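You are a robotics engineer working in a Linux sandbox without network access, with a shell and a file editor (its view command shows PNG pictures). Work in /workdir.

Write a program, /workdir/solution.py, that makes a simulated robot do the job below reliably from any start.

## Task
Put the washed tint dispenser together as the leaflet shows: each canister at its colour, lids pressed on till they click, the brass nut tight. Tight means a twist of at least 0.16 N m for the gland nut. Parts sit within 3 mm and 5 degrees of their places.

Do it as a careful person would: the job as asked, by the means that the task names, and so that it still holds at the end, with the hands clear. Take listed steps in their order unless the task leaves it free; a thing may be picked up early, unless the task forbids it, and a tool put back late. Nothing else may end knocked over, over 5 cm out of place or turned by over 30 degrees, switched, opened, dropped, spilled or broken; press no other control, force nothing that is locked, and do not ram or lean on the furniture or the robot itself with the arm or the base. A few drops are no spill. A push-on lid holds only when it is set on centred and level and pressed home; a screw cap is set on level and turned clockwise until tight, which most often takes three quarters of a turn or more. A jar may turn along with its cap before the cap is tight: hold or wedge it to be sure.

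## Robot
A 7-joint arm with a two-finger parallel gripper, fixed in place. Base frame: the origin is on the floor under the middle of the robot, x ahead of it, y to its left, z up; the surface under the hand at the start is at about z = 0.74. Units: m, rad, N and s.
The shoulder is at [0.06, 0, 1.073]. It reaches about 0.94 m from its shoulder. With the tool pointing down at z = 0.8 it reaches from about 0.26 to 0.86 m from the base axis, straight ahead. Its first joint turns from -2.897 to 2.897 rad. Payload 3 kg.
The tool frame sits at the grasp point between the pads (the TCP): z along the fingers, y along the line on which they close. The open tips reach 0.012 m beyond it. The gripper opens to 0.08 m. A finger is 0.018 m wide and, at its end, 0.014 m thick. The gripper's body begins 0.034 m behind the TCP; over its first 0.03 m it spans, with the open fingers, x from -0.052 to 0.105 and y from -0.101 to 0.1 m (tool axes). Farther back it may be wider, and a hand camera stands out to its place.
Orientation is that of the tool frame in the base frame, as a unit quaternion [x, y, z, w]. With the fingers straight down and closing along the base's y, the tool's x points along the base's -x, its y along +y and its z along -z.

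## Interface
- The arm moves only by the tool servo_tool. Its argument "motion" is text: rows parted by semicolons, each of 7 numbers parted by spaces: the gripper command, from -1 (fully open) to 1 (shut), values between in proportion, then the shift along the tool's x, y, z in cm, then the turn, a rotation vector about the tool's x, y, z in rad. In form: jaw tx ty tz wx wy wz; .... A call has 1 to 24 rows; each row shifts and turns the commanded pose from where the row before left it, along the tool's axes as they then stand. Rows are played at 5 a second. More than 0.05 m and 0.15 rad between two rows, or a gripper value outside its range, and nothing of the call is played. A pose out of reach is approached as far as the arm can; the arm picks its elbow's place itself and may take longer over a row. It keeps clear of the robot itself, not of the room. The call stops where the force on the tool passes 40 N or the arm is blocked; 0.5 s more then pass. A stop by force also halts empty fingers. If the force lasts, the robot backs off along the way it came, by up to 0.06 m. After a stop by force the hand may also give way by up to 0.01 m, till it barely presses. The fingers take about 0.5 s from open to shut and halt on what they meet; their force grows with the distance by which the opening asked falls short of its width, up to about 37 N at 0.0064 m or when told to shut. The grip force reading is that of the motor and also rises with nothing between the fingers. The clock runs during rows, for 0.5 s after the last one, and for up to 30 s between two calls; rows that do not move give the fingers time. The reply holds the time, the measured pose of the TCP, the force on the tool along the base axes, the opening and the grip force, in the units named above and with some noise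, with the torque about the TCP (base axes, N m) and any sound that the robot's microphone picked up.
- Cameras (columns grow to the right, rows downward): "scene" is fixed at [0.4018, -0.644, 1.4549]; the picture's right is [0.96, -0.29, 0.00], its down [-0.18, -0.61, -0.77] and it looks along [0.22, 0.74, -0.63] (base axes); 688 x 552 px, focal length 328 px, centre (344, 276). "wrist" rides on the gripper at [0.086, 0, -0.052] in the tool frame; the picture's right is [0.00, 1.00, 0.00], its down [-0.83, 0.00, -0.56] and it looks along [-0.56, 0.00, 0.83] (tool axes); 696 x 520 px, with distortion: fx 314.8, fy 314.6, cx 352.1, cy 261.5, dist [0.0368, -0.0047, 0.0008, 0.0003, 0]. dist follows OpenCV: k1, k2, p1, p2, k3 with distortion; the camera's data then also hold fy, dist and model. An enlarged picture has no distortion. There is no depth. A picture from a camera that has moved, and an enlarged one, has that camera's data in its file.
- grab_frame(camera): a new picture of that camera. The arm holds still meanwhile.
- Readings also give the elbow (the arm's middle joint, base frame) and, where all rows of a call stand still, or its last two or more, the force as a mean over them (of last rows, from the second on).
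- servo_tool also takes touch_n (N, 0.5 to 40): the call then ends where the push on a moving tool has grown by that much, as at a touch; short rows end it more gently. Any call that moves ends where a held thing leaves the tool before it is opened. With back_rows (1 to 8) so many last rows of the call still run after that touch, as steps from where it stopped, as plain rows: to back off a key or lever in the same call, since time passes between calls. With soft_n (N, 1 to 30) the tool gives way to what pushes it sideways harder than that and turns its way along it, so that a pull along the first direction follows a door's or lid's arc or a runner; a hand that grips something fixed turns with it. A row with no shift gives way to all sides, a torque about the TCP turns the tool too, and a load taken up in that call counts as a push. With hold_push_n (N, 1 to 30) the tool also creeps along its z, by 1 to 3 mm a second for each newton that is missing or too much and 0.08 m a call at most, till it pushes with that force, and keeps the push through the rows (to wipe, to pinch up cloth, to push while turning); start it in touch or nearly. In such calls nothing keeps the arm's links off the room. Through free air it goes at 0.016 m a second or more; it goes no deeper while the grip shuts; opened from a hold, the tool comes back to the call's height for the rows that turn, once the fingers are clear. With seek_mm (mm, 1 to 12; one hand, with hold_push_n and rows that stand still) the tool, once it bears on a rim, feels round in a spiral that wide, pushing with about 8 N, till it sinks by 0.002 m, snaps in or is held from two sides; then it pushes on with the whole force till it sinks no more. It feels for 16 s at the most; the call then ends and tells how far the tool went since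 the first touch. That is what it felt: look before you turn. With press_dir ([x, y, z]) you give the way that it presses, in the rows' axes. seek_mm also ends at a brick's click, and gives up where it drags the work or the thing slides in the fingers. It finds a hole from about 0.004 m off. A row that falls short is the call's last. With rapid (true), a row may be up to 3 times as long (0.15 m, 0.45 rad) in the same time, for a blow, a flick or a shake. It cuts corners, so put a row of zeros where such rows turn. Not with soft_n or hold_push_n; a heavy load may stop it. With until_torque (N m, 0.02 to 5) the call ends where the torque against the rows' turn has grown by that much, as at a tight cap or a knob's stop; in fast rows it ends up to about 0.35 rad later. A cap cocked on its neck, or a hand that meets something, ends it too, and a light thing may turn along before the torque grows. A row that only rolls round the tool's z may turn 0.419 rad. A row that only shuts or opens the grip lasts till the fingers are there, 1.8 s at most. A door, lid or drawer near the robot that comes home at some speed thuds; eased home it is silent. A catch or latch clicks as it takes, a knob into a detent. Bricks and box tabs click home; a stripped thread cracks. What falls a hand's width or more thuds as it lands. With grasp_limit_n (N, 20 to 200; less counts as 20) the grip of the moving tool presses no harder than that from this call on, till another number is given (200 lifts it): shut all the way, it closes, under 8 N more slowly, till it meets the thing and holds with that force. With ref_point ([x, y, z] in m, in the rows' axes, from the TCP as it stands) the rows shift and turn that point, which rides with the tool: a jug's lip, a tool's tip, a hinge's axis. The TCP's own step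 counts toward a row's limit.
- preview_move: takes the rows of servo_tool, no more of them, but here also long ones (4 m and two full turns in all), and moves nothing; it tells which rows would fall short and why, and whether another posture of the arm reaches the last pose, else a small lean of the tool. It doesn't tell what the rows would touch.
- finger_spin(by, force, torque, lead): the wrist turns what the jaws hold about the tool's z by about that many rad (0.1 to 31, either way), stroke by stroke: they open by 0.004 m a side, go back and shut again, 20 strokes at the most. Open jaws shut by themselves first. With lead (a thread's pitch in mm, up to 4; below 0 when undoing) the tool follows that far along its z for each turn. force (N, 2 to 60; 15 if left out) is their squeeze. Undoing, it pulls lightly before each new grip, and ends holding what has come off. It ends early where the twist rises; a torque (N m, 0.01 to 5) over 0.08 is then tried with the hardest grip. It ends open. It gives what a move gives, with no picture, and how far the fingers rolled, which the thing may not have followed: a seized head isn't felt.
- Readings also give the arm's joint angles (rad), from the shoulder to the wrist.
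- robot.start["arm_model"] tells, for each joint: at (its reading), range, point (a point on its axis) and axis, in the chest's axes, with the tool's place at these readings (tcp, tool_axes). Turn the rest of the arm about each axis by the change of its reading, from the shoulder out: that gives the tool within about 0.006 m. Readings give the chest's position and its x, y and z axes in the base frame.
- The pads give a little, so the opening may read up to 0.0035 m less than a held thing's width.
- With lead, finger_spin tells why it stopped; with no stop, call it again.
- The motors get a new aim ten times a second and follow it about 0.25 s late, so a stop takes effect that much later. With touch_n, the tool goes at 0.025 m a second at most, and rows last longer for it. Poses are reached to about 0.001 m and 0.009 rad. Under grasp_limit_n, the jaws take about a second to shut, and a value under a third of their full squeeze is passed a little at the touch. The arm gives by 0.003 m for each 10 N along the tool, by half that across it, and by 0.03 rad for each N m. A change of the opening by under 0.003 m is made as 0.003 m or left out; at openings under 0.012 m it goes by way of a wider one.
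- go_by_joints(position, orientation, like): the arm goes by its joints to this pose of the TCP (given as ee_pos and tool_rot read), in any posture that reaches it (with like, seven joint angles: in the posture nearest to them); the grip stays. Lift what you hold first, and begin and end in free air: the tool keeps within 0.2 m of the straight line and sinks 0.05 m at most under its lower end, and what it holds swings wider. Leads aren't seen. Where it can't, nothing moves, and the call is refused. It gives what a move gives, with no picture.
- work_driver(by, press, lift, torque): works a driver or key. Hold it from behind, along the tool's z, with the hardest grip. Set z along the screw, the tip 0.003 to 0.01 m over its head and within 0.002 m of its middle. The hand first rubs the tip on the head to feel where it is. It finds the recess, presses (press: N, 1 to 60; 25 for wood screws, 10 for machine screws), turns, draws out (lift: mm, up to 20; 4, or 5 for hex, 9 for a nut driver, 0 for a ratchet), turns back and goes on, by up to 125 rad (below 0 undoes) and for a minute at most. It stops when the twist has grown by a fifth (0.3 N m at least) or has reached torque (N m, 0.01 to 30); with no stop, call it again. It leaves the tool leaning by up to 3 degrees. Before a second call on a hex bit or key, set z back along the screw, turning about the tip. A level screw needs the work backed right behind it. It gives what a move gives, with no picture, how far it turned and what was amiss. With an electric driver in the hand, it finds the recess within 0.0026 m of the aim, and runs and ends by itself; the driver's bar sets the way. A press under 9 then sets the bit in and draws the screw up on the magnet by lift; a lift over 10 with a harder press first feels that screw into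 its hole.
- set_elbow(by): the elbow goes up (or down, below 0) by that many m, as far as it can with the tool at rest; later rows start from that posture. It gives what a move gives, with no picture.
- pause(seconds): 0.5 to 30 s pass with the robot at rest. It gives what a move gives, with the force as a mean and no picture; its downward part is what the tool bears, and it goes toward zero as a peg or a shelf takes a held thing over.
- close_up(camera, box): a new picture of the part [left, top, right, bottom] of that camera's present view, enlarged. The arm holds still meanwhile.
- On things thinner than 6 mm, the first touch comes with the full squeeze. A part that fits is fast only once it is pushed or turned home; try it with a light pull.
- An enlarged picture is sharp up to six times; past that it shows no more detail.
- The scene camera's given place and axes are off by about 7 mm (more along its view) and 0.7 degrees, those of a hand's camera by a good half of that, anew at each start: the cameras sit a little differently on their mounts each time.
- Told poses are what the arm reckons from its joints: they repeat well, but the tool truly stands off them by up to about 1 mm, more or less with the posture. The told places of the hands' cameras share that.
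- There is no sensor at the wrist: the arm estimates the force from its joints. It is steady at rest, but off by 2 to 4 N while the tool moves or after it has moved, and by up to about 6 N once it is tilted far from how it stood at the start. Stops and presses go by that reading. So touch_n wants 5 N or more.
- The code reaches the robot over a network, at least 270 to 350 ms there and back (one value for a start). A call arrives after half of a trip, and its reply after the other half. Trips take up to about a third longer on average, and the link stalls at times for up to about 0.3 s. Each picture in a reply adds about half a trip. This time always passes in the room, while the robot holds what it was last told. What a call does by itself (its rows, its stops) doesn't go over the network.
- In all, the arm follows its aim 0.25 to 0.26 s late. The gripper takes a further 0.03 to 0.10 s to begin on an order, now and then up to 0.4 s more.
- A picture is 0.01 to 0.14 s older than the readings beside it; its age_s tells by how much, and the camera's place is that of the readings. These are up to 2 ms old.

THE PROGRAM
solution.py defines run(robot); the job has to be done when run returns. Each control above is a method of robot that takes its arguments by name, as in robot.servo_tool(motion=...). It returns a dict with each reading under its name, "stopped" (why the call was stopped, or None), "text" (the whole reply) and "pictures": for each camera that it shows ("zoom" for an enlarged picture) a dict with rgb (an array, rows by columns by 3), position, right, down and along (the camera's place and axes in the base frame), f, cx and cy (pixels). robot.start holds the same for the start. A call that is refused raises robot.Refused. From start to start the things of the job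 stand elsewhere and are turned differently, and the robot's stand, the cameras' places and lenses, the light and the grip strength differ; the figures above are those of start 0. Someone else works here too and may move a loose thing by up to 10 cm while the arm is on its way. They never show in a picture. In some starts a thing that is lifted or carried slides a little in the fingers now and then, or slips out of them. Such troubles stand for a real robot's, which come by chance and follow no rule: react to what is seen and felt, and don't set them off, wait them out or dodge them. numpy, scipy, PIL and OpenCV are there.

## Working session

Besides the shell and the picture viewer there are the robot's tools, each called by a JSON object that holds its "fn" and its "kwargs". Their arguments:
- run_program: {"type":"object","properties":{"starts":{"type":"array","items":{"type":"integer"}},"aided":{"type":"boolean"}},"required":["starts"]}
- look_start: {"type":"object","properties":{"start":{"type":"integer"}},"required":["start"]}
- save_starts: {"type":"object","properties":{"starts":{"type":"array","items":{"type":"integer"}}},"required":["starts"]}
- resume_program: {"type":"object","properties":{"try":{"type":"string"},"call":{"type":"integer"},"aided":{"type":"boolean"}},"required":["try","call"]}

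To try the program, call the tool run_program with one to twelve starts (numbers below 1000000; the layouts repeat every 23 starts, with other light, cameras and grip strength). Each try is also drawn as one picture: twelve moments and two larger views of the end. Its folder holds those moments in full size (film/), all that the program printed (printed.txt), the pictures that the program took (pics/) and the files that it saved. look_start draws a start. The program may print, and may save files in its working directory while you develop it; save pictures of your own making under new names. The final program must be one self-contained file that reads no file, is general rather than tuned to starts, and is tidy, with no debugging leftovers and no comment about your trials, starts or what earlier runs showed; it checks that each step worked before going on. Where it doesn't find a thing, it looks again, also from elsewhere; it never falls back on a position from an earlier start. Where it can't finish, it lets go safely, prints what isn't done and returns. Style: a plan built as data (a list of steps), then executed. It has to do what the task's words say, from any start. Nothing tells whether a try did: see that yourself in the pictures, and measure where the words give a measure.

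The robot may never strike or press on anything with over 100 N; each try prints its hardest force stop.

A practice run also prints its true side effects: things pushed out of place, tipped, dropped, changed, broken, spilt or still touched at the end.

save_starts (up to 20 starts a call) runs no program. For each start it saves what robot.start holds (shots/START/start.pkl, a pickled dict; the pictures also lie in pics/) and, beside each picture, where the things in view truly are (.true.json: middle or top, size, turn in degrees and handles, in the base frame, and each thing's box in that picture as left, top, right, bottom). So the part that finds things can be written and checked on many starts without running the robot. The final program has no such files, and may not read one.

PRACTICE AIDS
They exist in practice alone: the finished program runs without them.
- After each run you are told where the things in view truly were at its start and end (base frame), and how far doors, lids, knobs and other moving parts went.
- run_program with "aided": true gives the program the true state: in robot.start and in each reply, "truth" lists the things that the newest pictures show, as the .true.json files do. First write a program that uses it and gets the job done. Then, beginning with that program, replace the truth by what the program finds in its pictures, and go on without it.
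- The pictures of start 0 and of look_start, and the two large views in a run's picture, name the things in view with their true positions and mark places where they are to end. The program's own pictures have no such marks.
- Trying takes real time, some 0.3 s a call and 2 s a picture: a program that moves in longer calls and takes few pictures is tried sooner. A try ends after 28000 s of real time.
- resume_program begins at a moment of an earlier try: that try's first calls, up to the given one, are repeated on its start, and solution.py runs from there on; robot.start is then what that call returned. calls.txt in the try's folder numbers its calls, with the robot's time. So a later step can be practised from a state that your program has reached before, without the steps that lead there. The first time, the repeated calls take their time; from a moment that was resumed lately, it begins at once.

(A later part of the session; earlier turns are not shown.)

View /workdir/runs/059_start57/film.png

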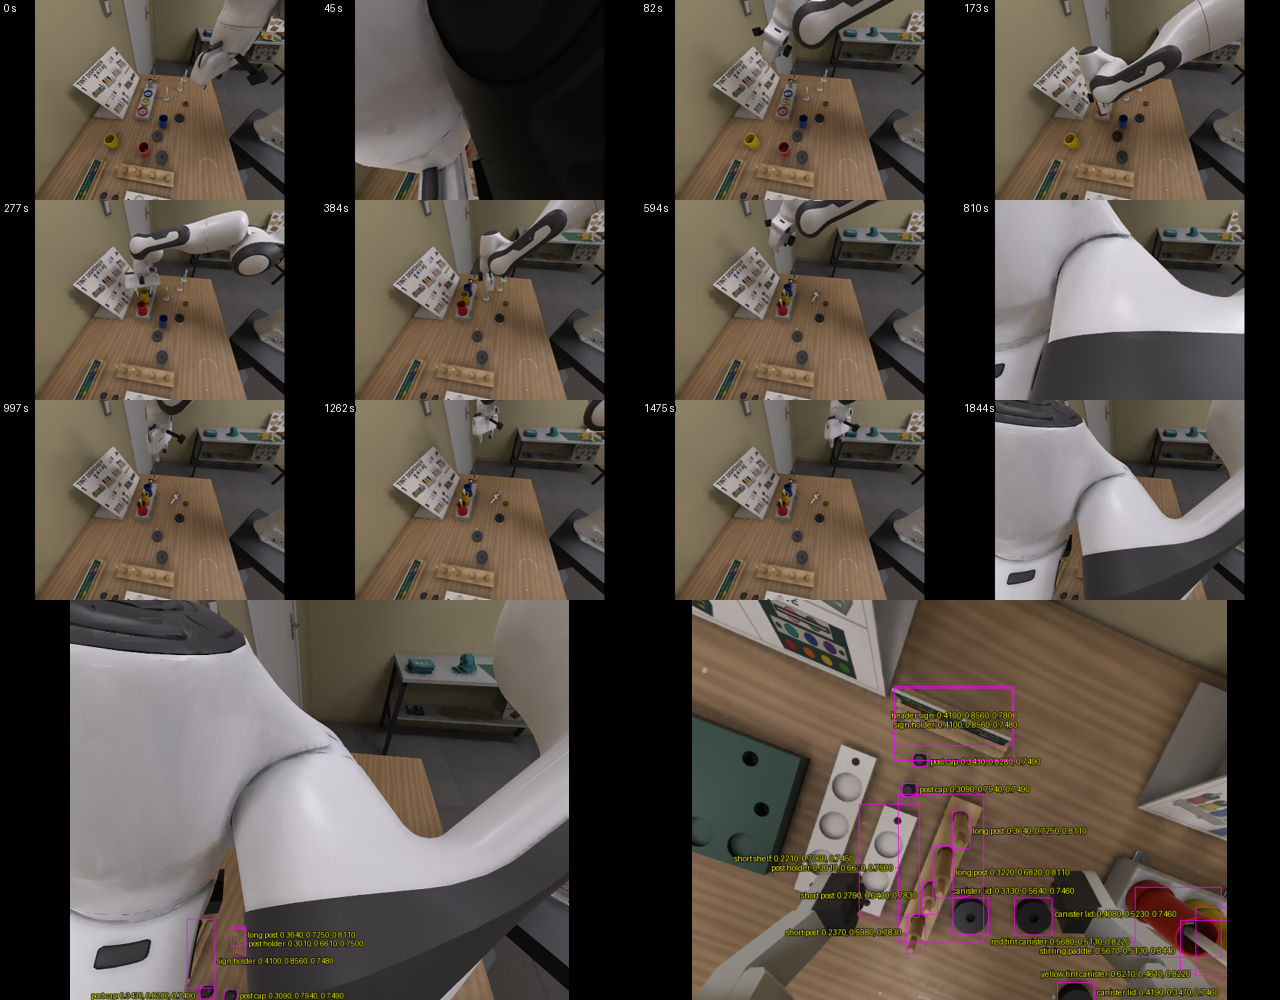

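```bash
cd /workdir; wc -l src/*.py; cat src/a_base.py src/b_fit.py
```

```text
  332 src/a_base.py
  153 src/b_fit.py
   52 src/c_stereo.py
  249 src/d_parts.py
  256 src/e_bench.py
  455 src/f_job.py
 1497 total
"""Assembles the tint dispenser: canisters, paddles, lids, plunger and gland nut.

The hand's camera surveys the table, and models of the round parts are fitted to the edges in its pictures.
PLAN, at the end, lists the steps; each is a row of actions that raise Trouble where they do not come out right,
upon which the hand gets clear, looks again and takes the step up anew.
All lengths are in metres and all places in the base frame, unless a name says otherwise.
"""
from dataclasses import dataclass, replace
from functools import cache
from itertools import chain, product

import cv2
import numpy as np
from scipy.ndimage import gaussian_filter
from scipy.optimize import least_squares
from scipy.spatial.transform import Rotation

UP = np.array([0.0, 0.0, 1.0])
TABLE = 0.7405
DECK = TABLE + 0.045
TRAVEL = 1.03


class Trouble(Exception):
    """A step did not come out as it should."""


def heading(angle):
    return np.array([np.cos(angle), np.sin(angle), 0.0])


def circle(radius):
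    return radius * np.array([heading(angle) for angle in np.arange(0, 2 * np.pi, 0.2)])


def wrapped(angle):
    return (angle + np.pi) % (2 * np.pi) - np.pi


def at_height(point, z):
    return np.array([point[0], point[1], z])


def apart(a, b):
    """Horizontal distance."""
    return np.hypot(a[0] - b[0], a[1] - b[1])


# ---------------------------------------------------------------- the arm

SHOULDER = np.array([0.06, 0.0, 1.073])
YAW_RANGE = np.radians([-105, 195])
FULL_OPENING = 0.08
STILL = [[0] * 6] * 2


def attitude(yaw, tilt):
    """Tool axes for fingers that point down, leaning by tilt towards the heading yaw."""
    ahead, left = heading(yaw), heading(yaw + np.pi / 2)
    return np.c_[-np.cos(tilt) * ahead - np.sin(tilt) * UP, left, np.sin(tilt) * ahead - np.cos(tilt) * UP]


def azimuth(point):
    return np.arctan2(point[1], point[0] - SHOULDER[0])


def wrist_of(point, along):
    """The middle of the last joint, and the wrist centre, which stands off its axis towards the shoulder."""
    flange = point - 0.207 * along
    inward = np.cross(along, np.cross(SHOULDER - flange, along))
    return flange, flange + 0.088 * inward / np.linalg.norm(inward)


def in_reach(point, yaw, tilt, nearest=0.27, farthest=0.712):
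    flange, wrist = wrist_of(point, attitude(yaw, tilt)[:, 2])
    return (nearest < np.linalg.norm(wrist - SHOULDER) < farthest and apart(flange, SHOULDER) > nearest + 0.02
            and YAW_RANGE[0] < yaw - azimuth(point) < YAW_RANGE[1])


def wrist_allows(point, yaw, tilt):
    """Whether the wrist stays bent the usual way and its last joint in range, with the elbow up."""
    _, left, along = attitude(yaw, tilt).T
    flange, wrist = wrist_of(point, along)
    span, out = np.linalg.norm(wrist - SHOULDER), heading(azimuth(flange))
    slant = np.arccos((SHOULDER - wrist)[2] / span) - np.arccos((0.393 ** 2 + span ** 2 - 0.326 ** 2) / (2 * 0.393 * span)) - 0.21
    hinge = np.cross(np.sin(slant) * out - np.cos(slant) * UP, along)
    turn = yaw - azimuth(point)
    roll = turn + wrapped(np.arctan2(np.cross(left, hinge) @ along, left @ hinge) - turn)
    return slant > np.arctan2(along @ out, -along[2]) - 0.1 and YAW_RANGE[0] < roll < YAW_RANGE[1]


def yaw_at(point, way):
    """A heading as a yaw, counted round the way that the wrist can turn at a point."""
    middle = azimuth(point) + YAW_RANGE.mean()
    return middle + wrapped(way - middle)


def drawn_in(point, yaw, tilt):
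    """The nearest place in easy reach, on the line from the shoulder's foot through the point."""
    way = heading(azimuth(point))
    for shift in sorted(np.arange(-0.5, 0.3, 0.004), key=abs):
        if in_reach(point + shift * way, yaw, tilt, farthest=0.7):
            return point + shift * way
    raise Trouble('a pose is out of reach')


class Arm:
    """Turns poses into rows, and keeps track of the commanded pose that the rows build on."""

    def __init__(self, robot):
        self.robot = robot
        self.opening, self.heard = FULL_OPENING, ''
        self.height_error = 0.0    # by how much the told poses are too high
        self.read(robot.start)
        self.aim_here()

    def read(self, reply):
        self.reply = reply
        self.place = reply['ee_pos'] - self.height_error * UP
        self.axes = Rotation.from_quat(reply['tool_rot']).as_matrix()
        self.width = reply['gripper_width']
        self.heard += str(reply.get('heard', ''))
        return reply

    def aim_here(self):
        self.aim, self.aim_axes = self.place.copy(), self.axes.copy()
        self.yaw = yaw_at(self.place, np.arctan2(-self.axes[0, 1], self.axes[1, 1]))
        self.tilt = np.arcsin(-self.axes[2, 0])

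    def play(self, rows, **guards):
        """Returns whether the rows ran to their end."""
        jaw = 1 - 2 * self.opening / FULL_OPENING
        for first in range(0, len(rows), 24):
            motion = '; '.join(' '.join(f'{v:.5f}' for v in (jaw, *row)) for row in rows[first:first + 24])
            try:
                reply = self.read(self.robot.servo_tool(motion=motion, **guards))
            except self.robot.Refused as refusal:
                self.aim_here()
                raise Trouble(f'a move was refused: {refusal}') from refusal
            if reply['stopped'] or any(key.startswith('out of reach') for key in reply):
                self.aim_here()
                if 'left the tool' in str(reply['stopped']):
                    raise Trouble('it slipped out of the fingers')
                return False
        return True

    def rows_to(self, point, yaw, tilt, step, turn=0.13):
        swing = abs(yaw - self.yaw) + abs(tilt - self.tilt)
        count = int(max(np.linalg.norm(point - self.aim) / step, swing / turn)) + 1
        rows, shift = [], (point - self.aim) / count
        for share in np.arange(1, count + 1) / count:
            axes = attitude(self.yaw + share * (yaw - self.yaw), self.tilt + share * (tilt - self.tilt))
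            rows.append([*(100 * shift @ self.aim_axes), *Rotation.from_matrix(self.aim_axes.T @ axes).as_rotvec()])
            self.aim_axes = axes
        self.aim, self.yaw, self.tilt = np.array(point), yaw, tilt
        return rows

    def run_through(self, poses, step):
        """Moves through free air, and takes its bearings anew where the commanded pose has crept off the reckoned one."""
        if not self.play([row for pose in poses for row in self.rows_to(*pose, step)]):
            raise Trouble(self.reply['stopped'] or 'a pose is out of reach')
        if np.linalg.norm(self.place - self.aim) > 0.0015 or abs(self.axes - self.aim_axes).max() > 0.012:
            self.aim_here()

    def move(self, point, yaw=None, tilt=None, step=0.025):
        self.run_through([(point, self.yaw if yaw is None else yaw, self.tilt if tilt is None else tilt)], step)

    def rise(self, z):
        self.move(at_height(self.aim, max(z, self.aim[2])))

    def shift(self, way, step=0.02, **guards):
        """A fine move without turning. Returns whether it ran to its end."""
        return self.play(self.rows_to(self.aim + way, self.yaw, self.tilt, step) + STILL, **guards)

    def right_elbow(self):
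        """Brings the elbow back over the line from shoulder to hand, for it wanders sideways on long moves."""
        joints = np.array(self.reply['joint angles'])
        if abs(joints[2]) < 0.35:
            return
        model, goal = self.robot.start['arm_model'], Rotation.from_matrix(self.aim_axes)

        def miss(angles):
            place, axes = np.array(model['tcp']), Rotation.from_matrix(np.transpose(model['tool_axes']))
            for angle, point, axis in zip((angles - model['at'])[::-1], model['point'][::-1], model['axis'][::-1]):
                turn = Rotation.from_rotvec(angle * np.array(axis))
                place, axes = point + turn.apply(place - point), turn * axes
            return np.r_[place + self.reply['chest position'] - self.aim, (axes * goal.inv()).as_rotvec(), angles[2]]

        seed = [azimuth(self.aim), joints[1], 0, joints[3], 0, joints[5], azimuth(self.aim) - self.yaw]
        try:
            self.read(self.robot.go_by_joints(position=(self.aim + self.height_error * UP).tolist(),
                                              orientation=goal.as_quat().tolist(), like=least_squares(miss, seed).x.tolist()))
        except self.robot.Refused:
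            self.read(self.robot.set_elbow(by=0.3))

    def travel(self, point, yaw, tilt, step=0.045):
        """A long move, kept within easy reach, with the elbow seen to on the way."""
        start, goal = np.r_[self.aim, self.yaw, self.tilt], np.r_[point, yaw, tilt]
        count = int(max(np.abs(goal - start)[3:].sum() / 0.12, np.linalg.norm(point - self.aim) / 0.04)) + 1
        for leg in np.array_split(np.linspace(start, goal, count + 1)[1:], count // 14 + 1):
            self.run_through([(drawn_in(pose[:3], *pose[3:]), *pose[3:]) for pose in leg], step)
            self.right_elbow()

    def sink(self, depth, step):
        """Goes straight down till a touch that lasts, since the force is only an estimate. Returns whether it got there."""
        goal = self.aim - depth * UP
        for _ in range(4):
            before = self.place[2]
            if self.shift(goal - self.aim, step, touch_n=6):
                return True
            if before - self.place[2] < 0.0015:
                break
        return False

    def push(self, force, twist=0.0, **guards):
        """Presses straight down with a force, meanwhile turning about the vertical, and eases off again."""
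        rows = (self.rows_to(self.aim, self.yaw + twist, self.tilt, 1, 0.08) if twist else STILL) + STILL
        if self.play(rows, hold_push_n=force, press_dir=(-UP @ self.aim_axes).tolist(), **guards):
            self.shift(0.0003 * force * UP)
            self.aim_here()

    def grip(self, opening):
        self.opening = min(opening, FULL_OPENING)
        self.play(STILL)
        return self.width


# ---------------------------------------------------------------- pictures

CAMERA_PLACE = np.array([0.086, 0.0, -0.052])
CAMERA_SIGHT = np.array([-0.562, 0.0, 0.827])
CELL = 0.0015


class View:
    """A picture of the hand's camera, with the tool's pose and the jaws' width at that time."""

    def __init__(self, reply, mount):
        picture = reply['pictures']['wrist']
        self.image = np.sqrt(cv2.GaussianBlur(picture['rgb'].astype(np.float32), (0, 0), 0.8) + 8)
        left, _, right = np.linalg.svd(np.c_[picture['right'], picture['down'], picture['along']])
        self.told_axes, self.told_eye = left @ right, np.array(picture['position'])
        self.focal = np.array([picture['f'], picture.get('fy', picture['f'])])
        self.centre = np.array([picture['cx'], picture['cy']]) - 0.5
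        self.size = np.array(self.image.shape[1::-1])
        self.distortion = picture.get('dist', [0] * 5)
        self.told_tool, self.tool_axes = np.array(reply['ee_pos']), Rotation.from_quat(reply['tool_rot']).as_matrix()
        self.width, self.held = reply['gripper_width'], []
        self.remount(mount)

    def remount(self, mount):
        """Sets how the camera sits off its told pose: a shift and a turn in its own axes, and the arm's height error."""
        self.tool = self.told_tool - mount[6] * UP
        self.eye = self.told_eye + self.told_axes @ mount[:3] - mount[6] * UP
        self.axes = self.told_axes @ Rotation.from_rotvec(mount[3:6]).as_matrix()

    def project(self, points):
        local = (points - self.eye) @ self.axes
        depth = np.maximum(local[..., 2], 1e-3)
        x, y = np.clip(local[..., 0] / depth, -2, 2), np.clip(local[..., 1] / depth, -2, 2)
        k1, k2, p1, p2, k3 = self.distortion
        rr = x * x + y * y
        gain = 1 + rr * (k1 + rr * (k2 + rr * k3))
        bent = [x * gain + 2 * p1 * x * y + p2 * (rr + 2 * x * x), y * gain + p1 * (rr + 2 * y * y) + 2 * p2 * x * y]
        return np.stack(bent, -1) * self.focal + self.centre

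    def sample(self, pixels):
        pixels = pixels.astype(np.float32)
        return cv2.remap(self.image, pixels[..., 0], pixels[..., 1], cv2.INTER_LINEAR, borderMode=cv2.BORDER_REPLICATE)

    def colour(self, points):
        return np.median(self.sample(self.project(np.array([points])))[0], 0) ** 2 - 5

    def tint(self, points):
        """Red and blue against green on a plain face, as logarithms."""
        red, green, blue = np.log(self.colour(points))
        return np.array([red - green, blue - green])

    def inside(self, pixels):
        return ((pixels > 2) & (pixels < self.size - 3)).all(-1)


def grid(middle, half, z):
    steps = np.arange(-half, half, CELL)
    x, y = np.meshgrid(middle[0] + steps, middle[1] + steps, indexing='ij')
    return np.stack([x, y, np.full_like(x, z)], -1)


def ring_kernel(radius, width=0.7):
    half = int(radius / CELL + 3 * width) + 1
    x, y = np.mgrid[-half:half + 1, -half:half + 1]
    weight = np.exp(-0.5 * ((np.hypot(x, y) - radius / CELL) / width) ** 2)
    return weight / weight.sum(), np.exp(2j * np.arctan2(y, x))


def edge_grain(view, points):
    """The edges on a level grid, as complex numbers with twice the angle of their normals; and the colours there."""
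    pixels = view.project(points)
    flat = view.sample(pixels)
    slope = (cv2.Scharr(flat, -1, 0, 1) + 1j * cv2.Scharr(flat, -1, 1, 0)) / 32
    return (slope ** 2).sum(2) / ((abs(slope) ** 2).sum(2) + 0.15 ** 2) * view.inside(pixels), flat


def roundness(view, points, radii):
    """For each point of a level grid, how well edges trace circles of these radii round it (1 at best)."""
    grain, flat = edge_grain(view, points)
    score = 0
    for radius in radii:
        weight, direction = ring_kernel(radius)
        score = score + sum(cv2.filter2D(part(grain).copy(), -1, weight * part(direction)) for part in (np.real, np.imag))
    return score / len(radii), flat


HUES = {'red': (0.82, -0.41, -0.41), 'yellow': (0.49, 0.32, -0.81), 'blue': (-0.61, -0.16, 0.77)}
RING_ALONG = {'red': 0.075, 'yellow': 0.0, 'blue': -0.075}


def spot_dispenser(view, middle, half):
    """The best row of three coloured rings in a view: score (3 at best), middle ring's place, heading."""
    points = grid(middle, half, 0.8)
    score, flat = roundness(view, points, (0.0256, 0.030))
    tone = np.log(flat)
    contrast = cv2.filter2D(tone, -1, ring_kernel(0.028)[0]) - cv2.filter2D(tone, -1, ring_kernel(0.008, 3)[0])
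    rings = {colour: cv2.dilate(score.clip(0, 1) * (contrast @ hue / 0.2).clip(0, 1), np.ones((3, 3)))
             for colour, hue in HUES.items()}
    found = []
    for angle in np.radians(np.arange(0, 360, 2)):
        total = sum(np.roll(rings[colour], np.rint(-along / CELL * heading(angle)[:2]).astype(int), (0, 1))
                    for colour, along in RING_ALONG.items())
        cell = np.unravel_index(total.argmax(), total.shape)
        found.append((total[cell], points[cell], angle))
    return max(found, key=lambda entry: entry[0])


# ---------------------------------------------------------------- fitting round things to pictures

@dataclass(frozen=True)
class Shape:
    """A round thing on its foot: stacked drums (radius, bottom, top) and further circles (radius, height)."""
    drums: tuple
    circles: tuple = ()


def behind_drum(points, eye, radius, bottom, top):
    ray = eye - points
    ends = (np.array([[bottom + 2e-4], [top - 2e-4]]) - points[:, 2]) / (ray[:, 2] + 1e-9)
    enter, leave = ends.min(0).clip(0, 1), ends.max(0).clip(0, 1)
    nearest = (-(points * ray)[:, :2].sum(1) / (ray[:, :2] ** 2).sum(1)).clip(enter, leave)
    return (enter < leave) & (np.linalg.norm((points + nearest[:, None] * ray)[:, :2], axis=1) < radius - 1e-4)


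def behind_fingers(view, points):
    eye, hidden = (view.eye - view.tool) @ view.tool_axes, False
    ray = (points - view.tool) @ view.tool_axes - eye + 1e-9
    for side in (-1, 1):
        for half, thick, front, back in ((0.0105, 0.017, 0.014, -0.012), (0.013, 0.03, -0.008, -0.06)):
            box = np.array([[-half, side * (view.width / 2 - 0.001), back], [half, side * (view.width / 2 + thick), front]])
            ends = (box[:, None] - eye) / ray
            hidden = hidden | (ends.min(0).max(1) < np.minimum(ends.max(0).min(1), 1))
    return hidden


def outline(view, shape, foot, axes, others=()):
    """Points and tangents of the edges that a view should show of a shape, in the shape's own frame."""
    eye = (view.eye - foot) @ axes
    points, tangents = [], []
    for radius, z in {*shape.circles, *((radius, z) for radius, *ends in shape.drums for z in ends)}:
        turn = np.exp(2j * np.pi * np.linspace(0, 1, int(np.clip(3500 * radius, 16, 80)), endpoint=False))
        points.append(np.c_[radius * turn.real, radius * turn.imag, np.full(len(turn), z)])
        tangents.append(np.c_[-turn.imag, turn.real, np.zeros(len(turn))])
    for radius, bottom, top in shape.drums:
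        heights = np.arange(bottom + 0.002, top - 0.001, 0.002)
        if np.hypot(*eye[:2]) > 1.5 * radius:
            for side in (-1, 1):
                angle = np.arctan2(eye[1], eye[0]) + side * np.arccos(radius / np.hypot(*eye[:2]))
                points.append(radius * heading(angle) + np.outer(heights, UP))
                tangents.append(np.tile(UP, (len(heights), 1)))
    points, tangents = np.vstack(points), np.vstack(tangents)
    placed = foot + points @ axes.T
    shown = view.inside(view.project(placed)) & ~behind_fingers(view, placed)
    for other, other_foot, other_axes in ((shape, foot, axes), *view.held, *others):
        for drum in other.drums:
            shown &= ~behind_drum((placed - other_foot) @ other_axes, (view.eye - other_foot) @ other_axes, *drum)
    return points[shown], tangents[shown]


def likeness(view, shape, foot, axes, points, grain, shifts):
    """How well a level grid's edges trace a shape near the grid's middle, for each pair of shifts by so many cells."""
    local, tangents = outline(view, shape, foot, axes)
    rays = foot + np.array([local, local + 1e-4 * tangents]) @ axes.T - view.eye
    flat, further = view.eye + rays * (points[0, 0, 2] - view.eye[2]) / rays[..., 2:]
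    i, j = np.rint((flat - points[0, 0])[:, :2] / CELL).astype(int).clip(-shifts[0], len(points) - shifts[-1] - 1).T
    normals = -np.exp(2j * np.angle((further - flat) @ [1, 1j, 0]))
    traced = grain[i[:, None, None] + shifts[:, None], j[:, None, None] + shifts]
    return np.tensordot(normals.conj(), traced, 1).real / max(len(local), 100)


def find_edges(view, points, tangents, reach):
    """The strongest edge across each outline point: its pixel, its normal in metres per pixel, its weight."""
    pixels = view.project(points)
    along = view.project(points + 1e-4 * tangents) - pixels
    along /= np.linalg.norm(along, axis=1, keepdims=True) + 1e-12
    across = along[:, ::-1] * [1, -1]
    scale = view.focal[0] / ((points - view.eye) @ view.axes[:, 2])
    span = max(1.5, round(2 * reach * np.median(scale)) / 2)
    steps = np.arange(-span - 1, span + 1.1, 0.5)
    lines = pixels[:, None] + steps[:, None] * across[:, None]
    profile = sum(view.sample(lines + shift * along[:, None]) ** 2 for shift in (-1.5, 0, 1.5)) / 3
    slope = np.linalg.norm((profile[:, 2:] - profile[:, :-2]) / np.sqrt(4 * profile.mean(1, keepdims=True)), axis=2)
    peaks = (slope[:, 1:-1] >= slope[:, 2:]) & (slope[:, 1:-1] >= slope[:, :-2])
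    best = (slope[:, 1:-1] * peaks * np.exp(-(steps[2:-2] / span) ** 2)).argmax(1)
    before, peak, after = (slope[np.arange(len(best)), best + k] for k in range(3))
    offset = steps[best + 2] + (0.25 * (before - after) / np.minimum(before - 2 * peak + after, -1e-6)).clip(-0.5, 0.5)
    weight = ((peak - 0.08) / 0.3).clip(0, 1) * peaks.any(1)
    return pixels + offset[:, None] * across, across / scale[:, None], weight


REACHES = (0.002, 0.001, 0.0006)


def fit(views, model, guess, spread, reaches=REACHES, others=()):
    """Adjusts the numbers of model(numbers, view) -> [(shape, foot, axes)] to the edges in the views.

    The spread tells how far each number may be from its guess. Also returns the share of the outline that was met.
    """
    guess, stiffness = np.array(guess, float), np.asarray(spread, float) ** -2.0
    numbers, share = guess.copy(), 0.0
    for reach in reaches:
        seen = []
        for view in views:
            for index, (shape, foot, axes) in enumerate(model(numbers, view)):
                points, tangents = outline(view, shape, foot, axes, others)
                if len(points) > 8:
                    seen.append((view, index, points, *find_edges(view, foot + points @ axes.T, tangents @ axes.T, reach)))
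        if not seen:
            return guess, 0.0

        def misses(trial):
            poses = {view: model(trial, view) for view in views}
            return np.concatenate([((view.project(poses[view][index][1] + points @ poses[view][index][2].T) - edge) * normal).sum(1)
                                   for view, index, points, edge, normal, _ in seen])

        weights = np.concatenate([entry[-1] for entry in seen])
        pixel = np.concatenate([np.linalg.norm(entry[-2], axis=1) for entry in seen])
        miss = misses(numbers)
        slopes = np.stack([(misses(numbers + step) - miss) / 1e-5 for step in 1e-5 * np.eye(len(numbers))], 1)
        for _ in range(5):
            trust = weights / (1 + (miss / np.maximum(reach / 4, pixel / 3)) ** 2) / (pixel ** 2 + 0.0004 ** 2)
            change = np.linalg.solve(slopes.T @ (trust[:, None] * slopes) + np.diag(stiffness),
                                     slopes.T @ (trust * miss) + stiffness * (numbers - guess))
            numbers, miss = numbers - change, miss - slopes @ change
        share = np.sum(np.sqrt(weights) * (abs(miss) < np.maximum(0.0004, 0.6 * pixel))) / max(len(miss), 30)
    return numbers, share


EYE = np.eye(3)
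RING_HEIGHT = 0.0135
RING = Shape((), ((0.030, RING_HEIGHT), (0.0256, RING_HEIGHT), (0.005, 0.0)))
BARREL = Shape(((0.0135, 0.04, 0.07),), ((0.0097, 0.07),))
BARREL_ALONG = -0.150


def calibrate(views, centre, angle):
    """Finds the dispenser's place (x, y) and heading together with the way the camera sits on the hand."""
    def model(numbers, view):
        view.remount(numbers[3:])
        row = [(RING, along) for along in RING_ALONG.values()] + [(BARREL, BARREL_ALONG)]
        return [(shape, at_height(numbers, DECK) + along * heading(numbers[2]), EYE) for shape, along in row]

    def ring_pixels(view, middle, way):
        return view.project(middle + np.outer(list(RING_ALONG.values()), heading(way)))

    def misses(numbers):
        pulls = [(numbers - guess) / spread]
        for view, pixels in sightings:
            view.remount(numbers[3:])
            pulls.append((ring_pixels(view, at_height(numbers, DECK + RING_HEIGHT), numbers[2]) - pixels).ravel() / 1.5)
        return np.concatenate(pulls)

    guess = np.array([*centre[:2], angle, *np.zeros(7)])
    spread = np.array([0.02, 0.02, 0.05, 0.004, 0.004, 0.008, 0.01, 0.01, 0.01, 0.0007])
    spots = [(view, *spot_dispenser(view, centre, 0.16)) for view in views]
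    sightings = [(view, ring_pixels(view, middle, way)) for view, score, middle, way in spots if score > 1.5]
    rough = least_squares(misses, guess, x_scale=spread, loss='soft_l1').x
    return fit(views, model, rough, spread, (0.002, 0.002, 0.0015, 0.001, 0.0006))
```

```bash
cd /workdir; cat src/c_stereo.py src/d_parts.py
```

```text
# ---------------------------------------------------------------- whatever else stands on the table

def fine_detail(view, columns):
    """The view's fine contrast, evened out and free of distortion, with a fourth layer that is 0 on fingers and known columns."""
    unknown = np.ones(view.size[::-1], np.float32)
    for middle, radius, top in columns:
        rims = [at_height(middle, z) + (radius + 0.004) * heading(angle) for z in (TABLE, top + 0.004) for angle in np.arange(0, 6, 0.5)]
        cv2.fillConvexPoly(unknown, cv2.convexHull(np.int32(view.project(np.array(rims)))), 0)
    detail = view.image - cv2.GaussianBlur(view.image, (0, 0), 4)
    detail /= np.sqrt(cv2.GaussianBlur((detail ** 2).sum(2), (0, 0), 4) + 0.12 ** 2)[..., None]
    lens = np.array([[view.focal[0], 0, view.centre[0]], [0, view.focal[1], view.centre[1]], [0, 0, 1]])
    rays = np.dstack([*np.meshgrid(*map(np.arange, view.size)), np.ones(view.size[::-1])]) @ np.linalg.inv(lens).T
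    far = view.eye + rays @ view.axes.T
    pixels = view.project(far).astype(np.float32)
    valid = view.inside(pixels) & ~behind_fingers(view, far.reshape(-1, 3)).reshape(far.shape[:2]) & (far[..., 2] < view.eye[2] - 0.35)
    layers = cv2.remap(np.dstack([detail * unknown[..., None], unknown]), pixels, None, cv2.INTER_LINEAR)
    return layers * valid[..., None], lens @ view.axes.T


def relief(views, columns, corner, cells, cell):
    """A height map by plane sweeping: places where the views' fine contrast agrees, and best so along their rays."""
    details = [fine_detail(view, columns) for view in views]
    levels, agreement = np.arange(TABLE, 0.96, 0.003), []
    bests = [np.zeros(view.size[::-1] // 2, np.float32) for view in views]
    for z in levels:
        planes = [to_pixel @ np.c_[[0, cell, 0], [cell, 0, 0], at_height(corner, z) - view.eye]
                  for view, (_, to_pixel) in zip(views, details)]
        total, power = 0, 0
        for (layers, _), plane in zip(details, planes):
            flat = cv2.warpPerspective(layers, plane, (cells, cells), flags=cv2.INTER_LINEAR | cv2.WARP_INVERSE_MAP)
            total, power = total + flat, power + flat * flat
        count, power = total[..., 3], power[..., :3].sum(2)
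        shared = cv2.blur((total[..., :3] ** 2).sum(2) - power, (5, 5))
        agreement.append(shared / cv2.blur((np.maximum(count, 9) - 1) * (power + 0.5), (5, 5)))
        favoured = agreement[-1] * (1.7 if z == TABLE else 1)
        for best, plane in zip(bests, planes):
            np.maximum(best, cv2.warpPerspective(favoured, np.diag([0.5, 0.5, 1]) @ plane, best.shape[::-1]), out=best)
    agreement = np.array(agreement)
    level, i, j = np.nonzero(agreement > 0.3)
    points, score = np.c_[corner[0] + cell * i, corner[1] + cell * j, levels[level]], agreement[level, i, j]
    wins, sights = 0, 0
    for view, (layers, to_pixel), best in zip(views, details, bests):
        rays = (points - view.eye) @ to_pixel.T
        column, row = (rays[:, :2] / np.maximum(rays[:, 2:], 1e-3)).clip(0, view.size - 1).astype(int).T
        valid = layers[row, column, 3]
        wins, sights = wins + valid * (score > 0.9 * best[row // 2, column // 2]), sights + valid
    heights = np.zeros((cells, cells), np.float32)
    sure = wins >= np.maximum(5, 0.7 * sights)
    np.maximum.at(heights, (i[sure], j[sure]), points[sure, 2])
    return heights


# ---------------------------------------------------------------- the parts

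@dataclass(frozen=True)
class Fall:
    """How a part lies when it has fallen over, and where it is taken then."""
    leans: tuple      # angles of its axis from the upright: flat on the table, then propped on something
    grips: tuple      # heights of the grasp point for standing it up
    carries: tuple    # such heights, each with a skew of the hand against the axis, for carrying it as it lies
    slacks: tuple = (0.0,)    # by how much it may be set down short of a full quarter turn, to settle by itself


@dataclass(frozen=True)
class Kind:
    name: str
    shape: Shape
    grips: tuple    # heights of the grasp point over the foot, the best first
    width: float    # width at the grasp point
    mark: tuple     # a level face that shows from above: height over the table, radii, radius of its plain colour
    tint: tuple     # that face's red and blue against the deck's grey, and how far off they may be
    proof: float    # share of its outline that a picture has to show
    guide: Shape    # what it goes into or onto, standing on the deck
    mouth: float    # height of its foot over the deck where it begins to go in or on
    rim: float      # that height where it meets the rim of its guide
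    rest: float     # that height when it is in place
    fall: Fall = None
    stand: Shape = None
    sign: Shape = None    # what has to show by itself, since the rest would look the same without it
    sign_proof: float = 0.3
    upturned: bool = False

    @property
    def height(self):
        return max(z for *_, z in self.shape.drums + self.shape.circles)

    @property
    def drums(self):
        """Drums that hold it all."""
        return [*self.shape.drums, (0.005, 0.0, self.height), *([BLADES] if self.shape is PADDLE else [])]

    def span(self, skew):
        """Its width between fingers that stand askew to its axis, or at its two ends."""
        return min((self.width + 0.018 * abs(np.sin(skew))) / abs(np.cos(skew)), max(self.height, self.width))


CANISTER = Shape(((0.025, 0.0, 0.075),), ((0.022, 0.075),))
PADDLE = Shape(((0.021, 0.0, 0.003), (0.004, 0.046, 0.060), (0.0061, 0.060, 0.104)), ((0.0038, 0.108),))
BLADES = (0.019, 0.003, 0.046)
LID = Shape(((0.0285, 0.0, 0.013),), ((0.0077, 0.013), (0.0256, 0.0)))
PLUNGER = Shape(((0.009, 0.0, 0.014), (0.006, 0.014, 0.108)), ((0.004, 0.112),))
HOLDER = Shape(((0.024, 0.0, 0.030),), ((0.0106, 0.030),))
NUT = Shape(((0.0178, 0.0, 0.014),), ((0.007, 0.014), (0.0146, 0.0)))
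CANISTER_TINTS = {'red': (0.9, -0.17, 0.45), 'yellow': (0.17, -1.0, 0.55), 'blue': (-0.13, 0.5, 0.35)}
FLANK_TINT = 1.55    # how much deeper a colour shows on a wide face than on a narrow rim
SKEWS = (0.0, 0.3, -0.3, 0.55, -0.55)
CANISTER_FALL = Fall((1.57, 1.3, 1.85), (0.062, 0.070), (*product((0.0375, 0.062, 0.013), SKEWS), (0.0375, np.pi / 2)))
DISC_FALL = Fall((1.57,), (0.0165,), ((0.007, 0.0),), slacks=(0.0, 0.05, 0.1, 0.15, 0.2))
ROD_GRIPS = (0.072, 0.086, 0.1)
ROD_CARRIES = tuple(product(ROD_GRIPS, (*SKEWS, 0.9, -0.9)))
KINDS = {kind.name: kind for kind in (
    *(Kind(f'{colour} canister', CANISTER, grips=(0.062, 0.070), width=0.050, mark=(0.075, (0.025, 0.022), 0.0235),
           tint=tint, proof=0.4, guide=RING, mouth=0.014, rim=0.014, rest=0.0, fall=CANISTER_FALL,
           sign=Shape((), CANISTER.circles)) for colour, tint in CANISTER_TINTS.items()),
    Kind('paddle', PADDLE, grips=(0.092, 0.101), width=0.0122, mark=(0.003, (0.021,), 0.015),
         tint=(0.03, -0.04, 0.12), proof=0.5, guide=CANISTER, mouth=0.075, rim=0.075, rest=0.005,
         fall=Fall((1.72, 1.6, 1.45, 1.25), ROD_GRIPS, ROD_CARRIES), sign=Shape(PADDLE.drums[2:], PADDLE.circles)),
    Kind('lid', LID, grips=(0.016, 0.018), width=0.0565, mark=(0.013, (0.0285, 0.0077), 0.018),
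         tint=(0.01, 0.02, 0.14), proof=0.6, guide=CANISTER, mouth=0.113, rim=0.075, rest=0.067, fall=DISC_FALL),
    Kind('plunger', PLUNGER, grips=(0.096, 0.104), width=0.012, mark=(0.030, (0.024, 0.0106), 0.017),
         tint=(0.19, -0.31, 0.16), proof=0.55, guide=BARREL, mouth=0.070, rim=0.070, rest=0.0,
         fall=Fall((1.6, 1.35, 1.1), ROD_GRIPS, ROD_CARRIES), stand=HOLDER, sign=PLUNGER),
    Kind('nut', NUT, grips=(0.0165, 0.018), width=0.035, mark=(0.014, (0.0178, 0.007), 0.0125),
         tint=(0.27, -1.15, 0.5), proof=0.55, guide=BARREL, mouth=0.112, rim=0.070, rest=0.066, fall=DISC_FALL))}
BARE_PLUNGER = replace(KINDS['plunger'], mark=(0.014, (0.009,), 0.0075), tint=(0.0, 0.0, 0.3), stand=None)
UPTURNED = [replace(KINDS[name], mark=mark, proof=0.55, sign=Shape((), KINDS[name].shape.circles), sign_proof=0.45, upturned=True)
            for name, mark in (('lid', (0.013, (0.0285, 0.0256), 0.018)), ('nut', (0.014, (0.0178, 0.0146), 0.0125)))]
UPTURNED += [replace(kind, mark=(0.075, (0.025,), 0.016), tint=tuple(FLANK_TINT * np.array(kind.tint)), proof=0.45, upturned=True,
                     sign=None, fall=replace(kind.fall, carries=((0.013, 0.0), (0.005, 0.0))))
             for kind in KINDS.values() if kind.shape is CANISTER]


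def bare(kind):
    """A kind as it looks without its stand, and the right way up."""
    return BARE_PLUNGER if kind.shape is PLUNGER else KINDS[kind.name]


@dataclass(eq=False)
class Part:
    kind: Kind
    foot: np.ndarray
    seat: str = None
    way: float = 0.0     # for a fallen part, the heading from its foot to its top
    lean: float = 0.0    # and the angle of its axis from the upright
    doubt: int = 0

    @classmethod
    def standing(cls, kind, spot):
        if kind.upturned:
            return cls.lying(kind, spot, 0.0, np.pi)
        return cls(kind, at_height(spot, TABLE + (0.005 if kind.stand else 0.0)))

    @classmethod
    def lying(cls, kind, spot, way, lean):
        """With its middle over a spot, and its lowest point on the table."""
        z = max(radius * np.sin(lean) - end * np.cos(lean) for radius, *ends in kind.shape.drums for end in ends)
        return cls(kind, at_height(spot - kind.height / 2 * np.sin(lean) * heading(way), TABLE + z), way=way, lean=lean)

    @property
    def axes(self):
        return attitude(self.way, np.pi - self.lean)

    @property
    def middle(self):
        return self.foot + self.kind.height / 2 * self.axes[:, 2]

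    @property
    def on_side(self):
        return 0 != self.lean != np.pi

    @property
    def stray(self):
        return not self.seat and (self.on_side or self.kind is BARE_PLUNGER)

    def update(self, seen):
        self.foot, self.way, self.lean = seen.foot, seen.way, seen.lean

    def reversed(self):
        """Turned end for end."""
        return Part(self.kind, 2 * self.middle - self.foot, way=self.way + np.pi, lean=np.pi - self.lean)

    def gapes(self, view):
        """Whether the end of a canister that faces a view is its mouth, which is far darker within than on its rim."""
        end = min(self.foot, self.reversed().foot, key=lambda point: np.linalg.norm(point - view.eye))
        rim, within = (view.colour(end + circle(radius) @ self.axes.T).sum() for radius in (0.0235, 0.016))
        note('gapes', self.kind.name, self.lean, np.log(rim / within))
        return rim > 1.6 * within

    def back(self):
        """Points along the side of its topmost drum that is uppermost when it lies."""
        radius, bottom, top = self.kind.shape.drums[-1]
        return [self.foot + self.axes @ at_height(radius * heading(angle), z)
                for angle in (-0.6, 0, 0.6) for z in np.linspace(bottom + 0.005, top - 0.005, 8)]

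    def grasp_point(self, height, tilt, skew):
        """A point of its axis, or of its wall for a grip by the ends, raised as far as keeps tilted fingertips off the table."""
        point = self.foot + height * self.axes[:, 2]
        if abs(np.cos(skew)) < 0.1:
            point -= (self.kind.width / 2 - 0.003) * attitude(self.way + skew, tilt)[:, 2]
        return at_height(point, max(point[2], TABLE + 0.0022 + 0.012 * np.cos(tilt) + 0.009 * abs(np.sin(tilt))))

    def meets(self, points):
        """Whether any of these points is in it or as good as touches it."""
        x, y, z = ((points - self.foot) @ self.axes).T
        return any(((np.hypot(x, y) < radius + 0.002) & (bottom - 0.002 < z) & (z < top + 0.002)).any()
                   for radius, bottom, top in self.kind.drums)

    def pieces(self):
        stand = [(self.kind.stand, at_height(self.foot, TABLE), EYE)] if self.kind.stand and not self.seat else []
        return [(self.kind.shape, self.foot, self.axes), *stand]

    def columns(self):
        """Upright columns (middle, radius, top) that hold it all."""
        levels = [(self.foot + z * self.axes[:, 2], radius)
                  for radius, bottom, top in self.kind.drums for z in np.linspace(top, bottom, 8 if self.lean else 1)]
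        stand = [(foot, radius, foot[2] + top) for shape, foot, _ in self.pieces()[1:] for radius, _, top in shape.drums]
        return [*stand, *((middle, radius, middle[2] + radius * np.sin(self.lean)) for middle, radius in levels)]


@dataclass
class Hold:
    """How a part sits in the fingers."""
    kind: Kind
    offset: np.ndarray    # from the grasp point to the part's foot: ahead, to the left and up when the part is upright
    tilt: float           # the tool's tilt at which the part is upright

    def pose(self, tool, tool_axes):
        axes = tool_axes @ attitude(0, self.tilt).T
        return self.kind.shape, tool + axes @ self.offset, axes

    def refitted(self, view):
        """The hold as a view shows it, also where the part has slid down in the fingers."""
        def hold(numbers):
            return Hold(self.kind, numbers[:3], numbers[3])

        down = -UP @ self.pose(view.tool, view.tool_axes)[2]
        fits = [fit([view], lambda numbers, _: [hold(numbers).pose(view.tool, view.tool_axes)],
                    [*(self.offset + slide * down), self.tilt], (0.002, 0.001, 0.002, 0.02)) for slide in np.arange(0, 0.016, 0.003)]
        numbers, _ = max(fits, key=lambda entry: entry[1] + 0.12 * (entry is fits[0]))
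        note('watch', view.width, hold(numbers), _, [round(float(entry[1]), 2) for entry in fits])
        return hold(numbers)


# ---------------------------------------------------------------- room for the hand

MAP_CELL = 0.002
MAP_CELLS = 560
MARGINS = np.arange(9) * MAP_CELL


def box_skin(low, high, spacing=0.005):
    """Points on the faces of a box."""
    axes = [np.linspace(a, b, int(abs(b - a) / spacing) + 2) for a, b in zip(low, high)]
    points = np.stack(np.meshgrid(*axes), -1).reshape(-1, 3)
    return points[((points == low) | (points == high)).any(1)]


@cache
def hand_points(opening):
    """The skin of the hand and its camera in the tool frame."""
    boxes = [((-0.019, -0.098, -0.04), (0.019, 0.098, -0.0345)), ((-0.052, -0.017, -0.08), (-0.029, 0.017, -0.045)),
             ((0.086, -0.016, -0.06), (0.102, 0.016, -0.049)), ((0.07, -0.016, -0.08), (0.11, 0.016, -0.061), 0.008),
             ((-0.022, -0.104, -0.09), (0.022, 0.104, -0.046), 0.012)]
    for side in (-1, 1):
        boxes += [((-0.009, side * opening / 2, 0.0), (0.009, side * (opening / 2 + 0.015), 0.012)),
                  ((-0.0105, side * opening / 2, -0.016), (0.0105, side * (opening / 2 + 0.020), -0.008)),
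                  ((-0.0105, side * opening / 2, -0.026), (0.0105, side * (opening / 2 + 0.026), -0.018))]
    return np.vstack([*(box_skin(*box) for box in boxes), *(circle(0.05) - back * UP for back in np.linspace(0.1, 0.18, 9))])


WRIST_BALL = 0.07 * np.vstack([circle(np.sin(low)) - np.cos(low) * UP for low in np.linspace(0.1, 1.3, 8)])


class Room:
    """A height map that tells how much room the hand has."""

    def __init__(self, heights, corner):
        self.corner = corner
        self.grown = np.dstack([cv2.dilate(heights, cv2.getStructuringElement(cv2.MORPH_ELLIPSE, (2 * k + 1,) * 2))
                                for k in range(len(MARGINS))])

    def cells(self, points):
        return tuple(np.rint((points[:, :2] - self.corner) / MAP_CELL).astype(int).clip(0, MAP_CELLS - 1).T)

    def free_round(self, spots):
        """How far the table is free round each of these spots."""
        return MAP_CELL * cv2.distanceTransform(np.uint8(self.grown[..., 0] == 0), cv2.DIST_L2, 5)[self.cells(spots)]

    def gap(self, skin, point, yaw, tilt):
        """The least gap between hand and anything else at a pose, up to the widest margin; below 0 if out of the question."""
        if not in_reach(point, yaw, tilt):
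            return -1.0
        axes = attitude(yaw, tilt)
        points = np.vstack([point + skin @ axes.T, wrist_of(point, axes[:, 2])[1] + WRIST_BALL])
        if points[:, 2].min() < TABLE + 0.002:
            return -1.0
        i, j = self.cells(points)
        near = points[:, 2] < self.grown[i, j, -1] + MARGINS[-1]
        return np.hypot(MARGINS, (points[near, 2:] - self.grown[i[near], j[near]]).clip(0)).min(initial=MARGINS[-1])
```

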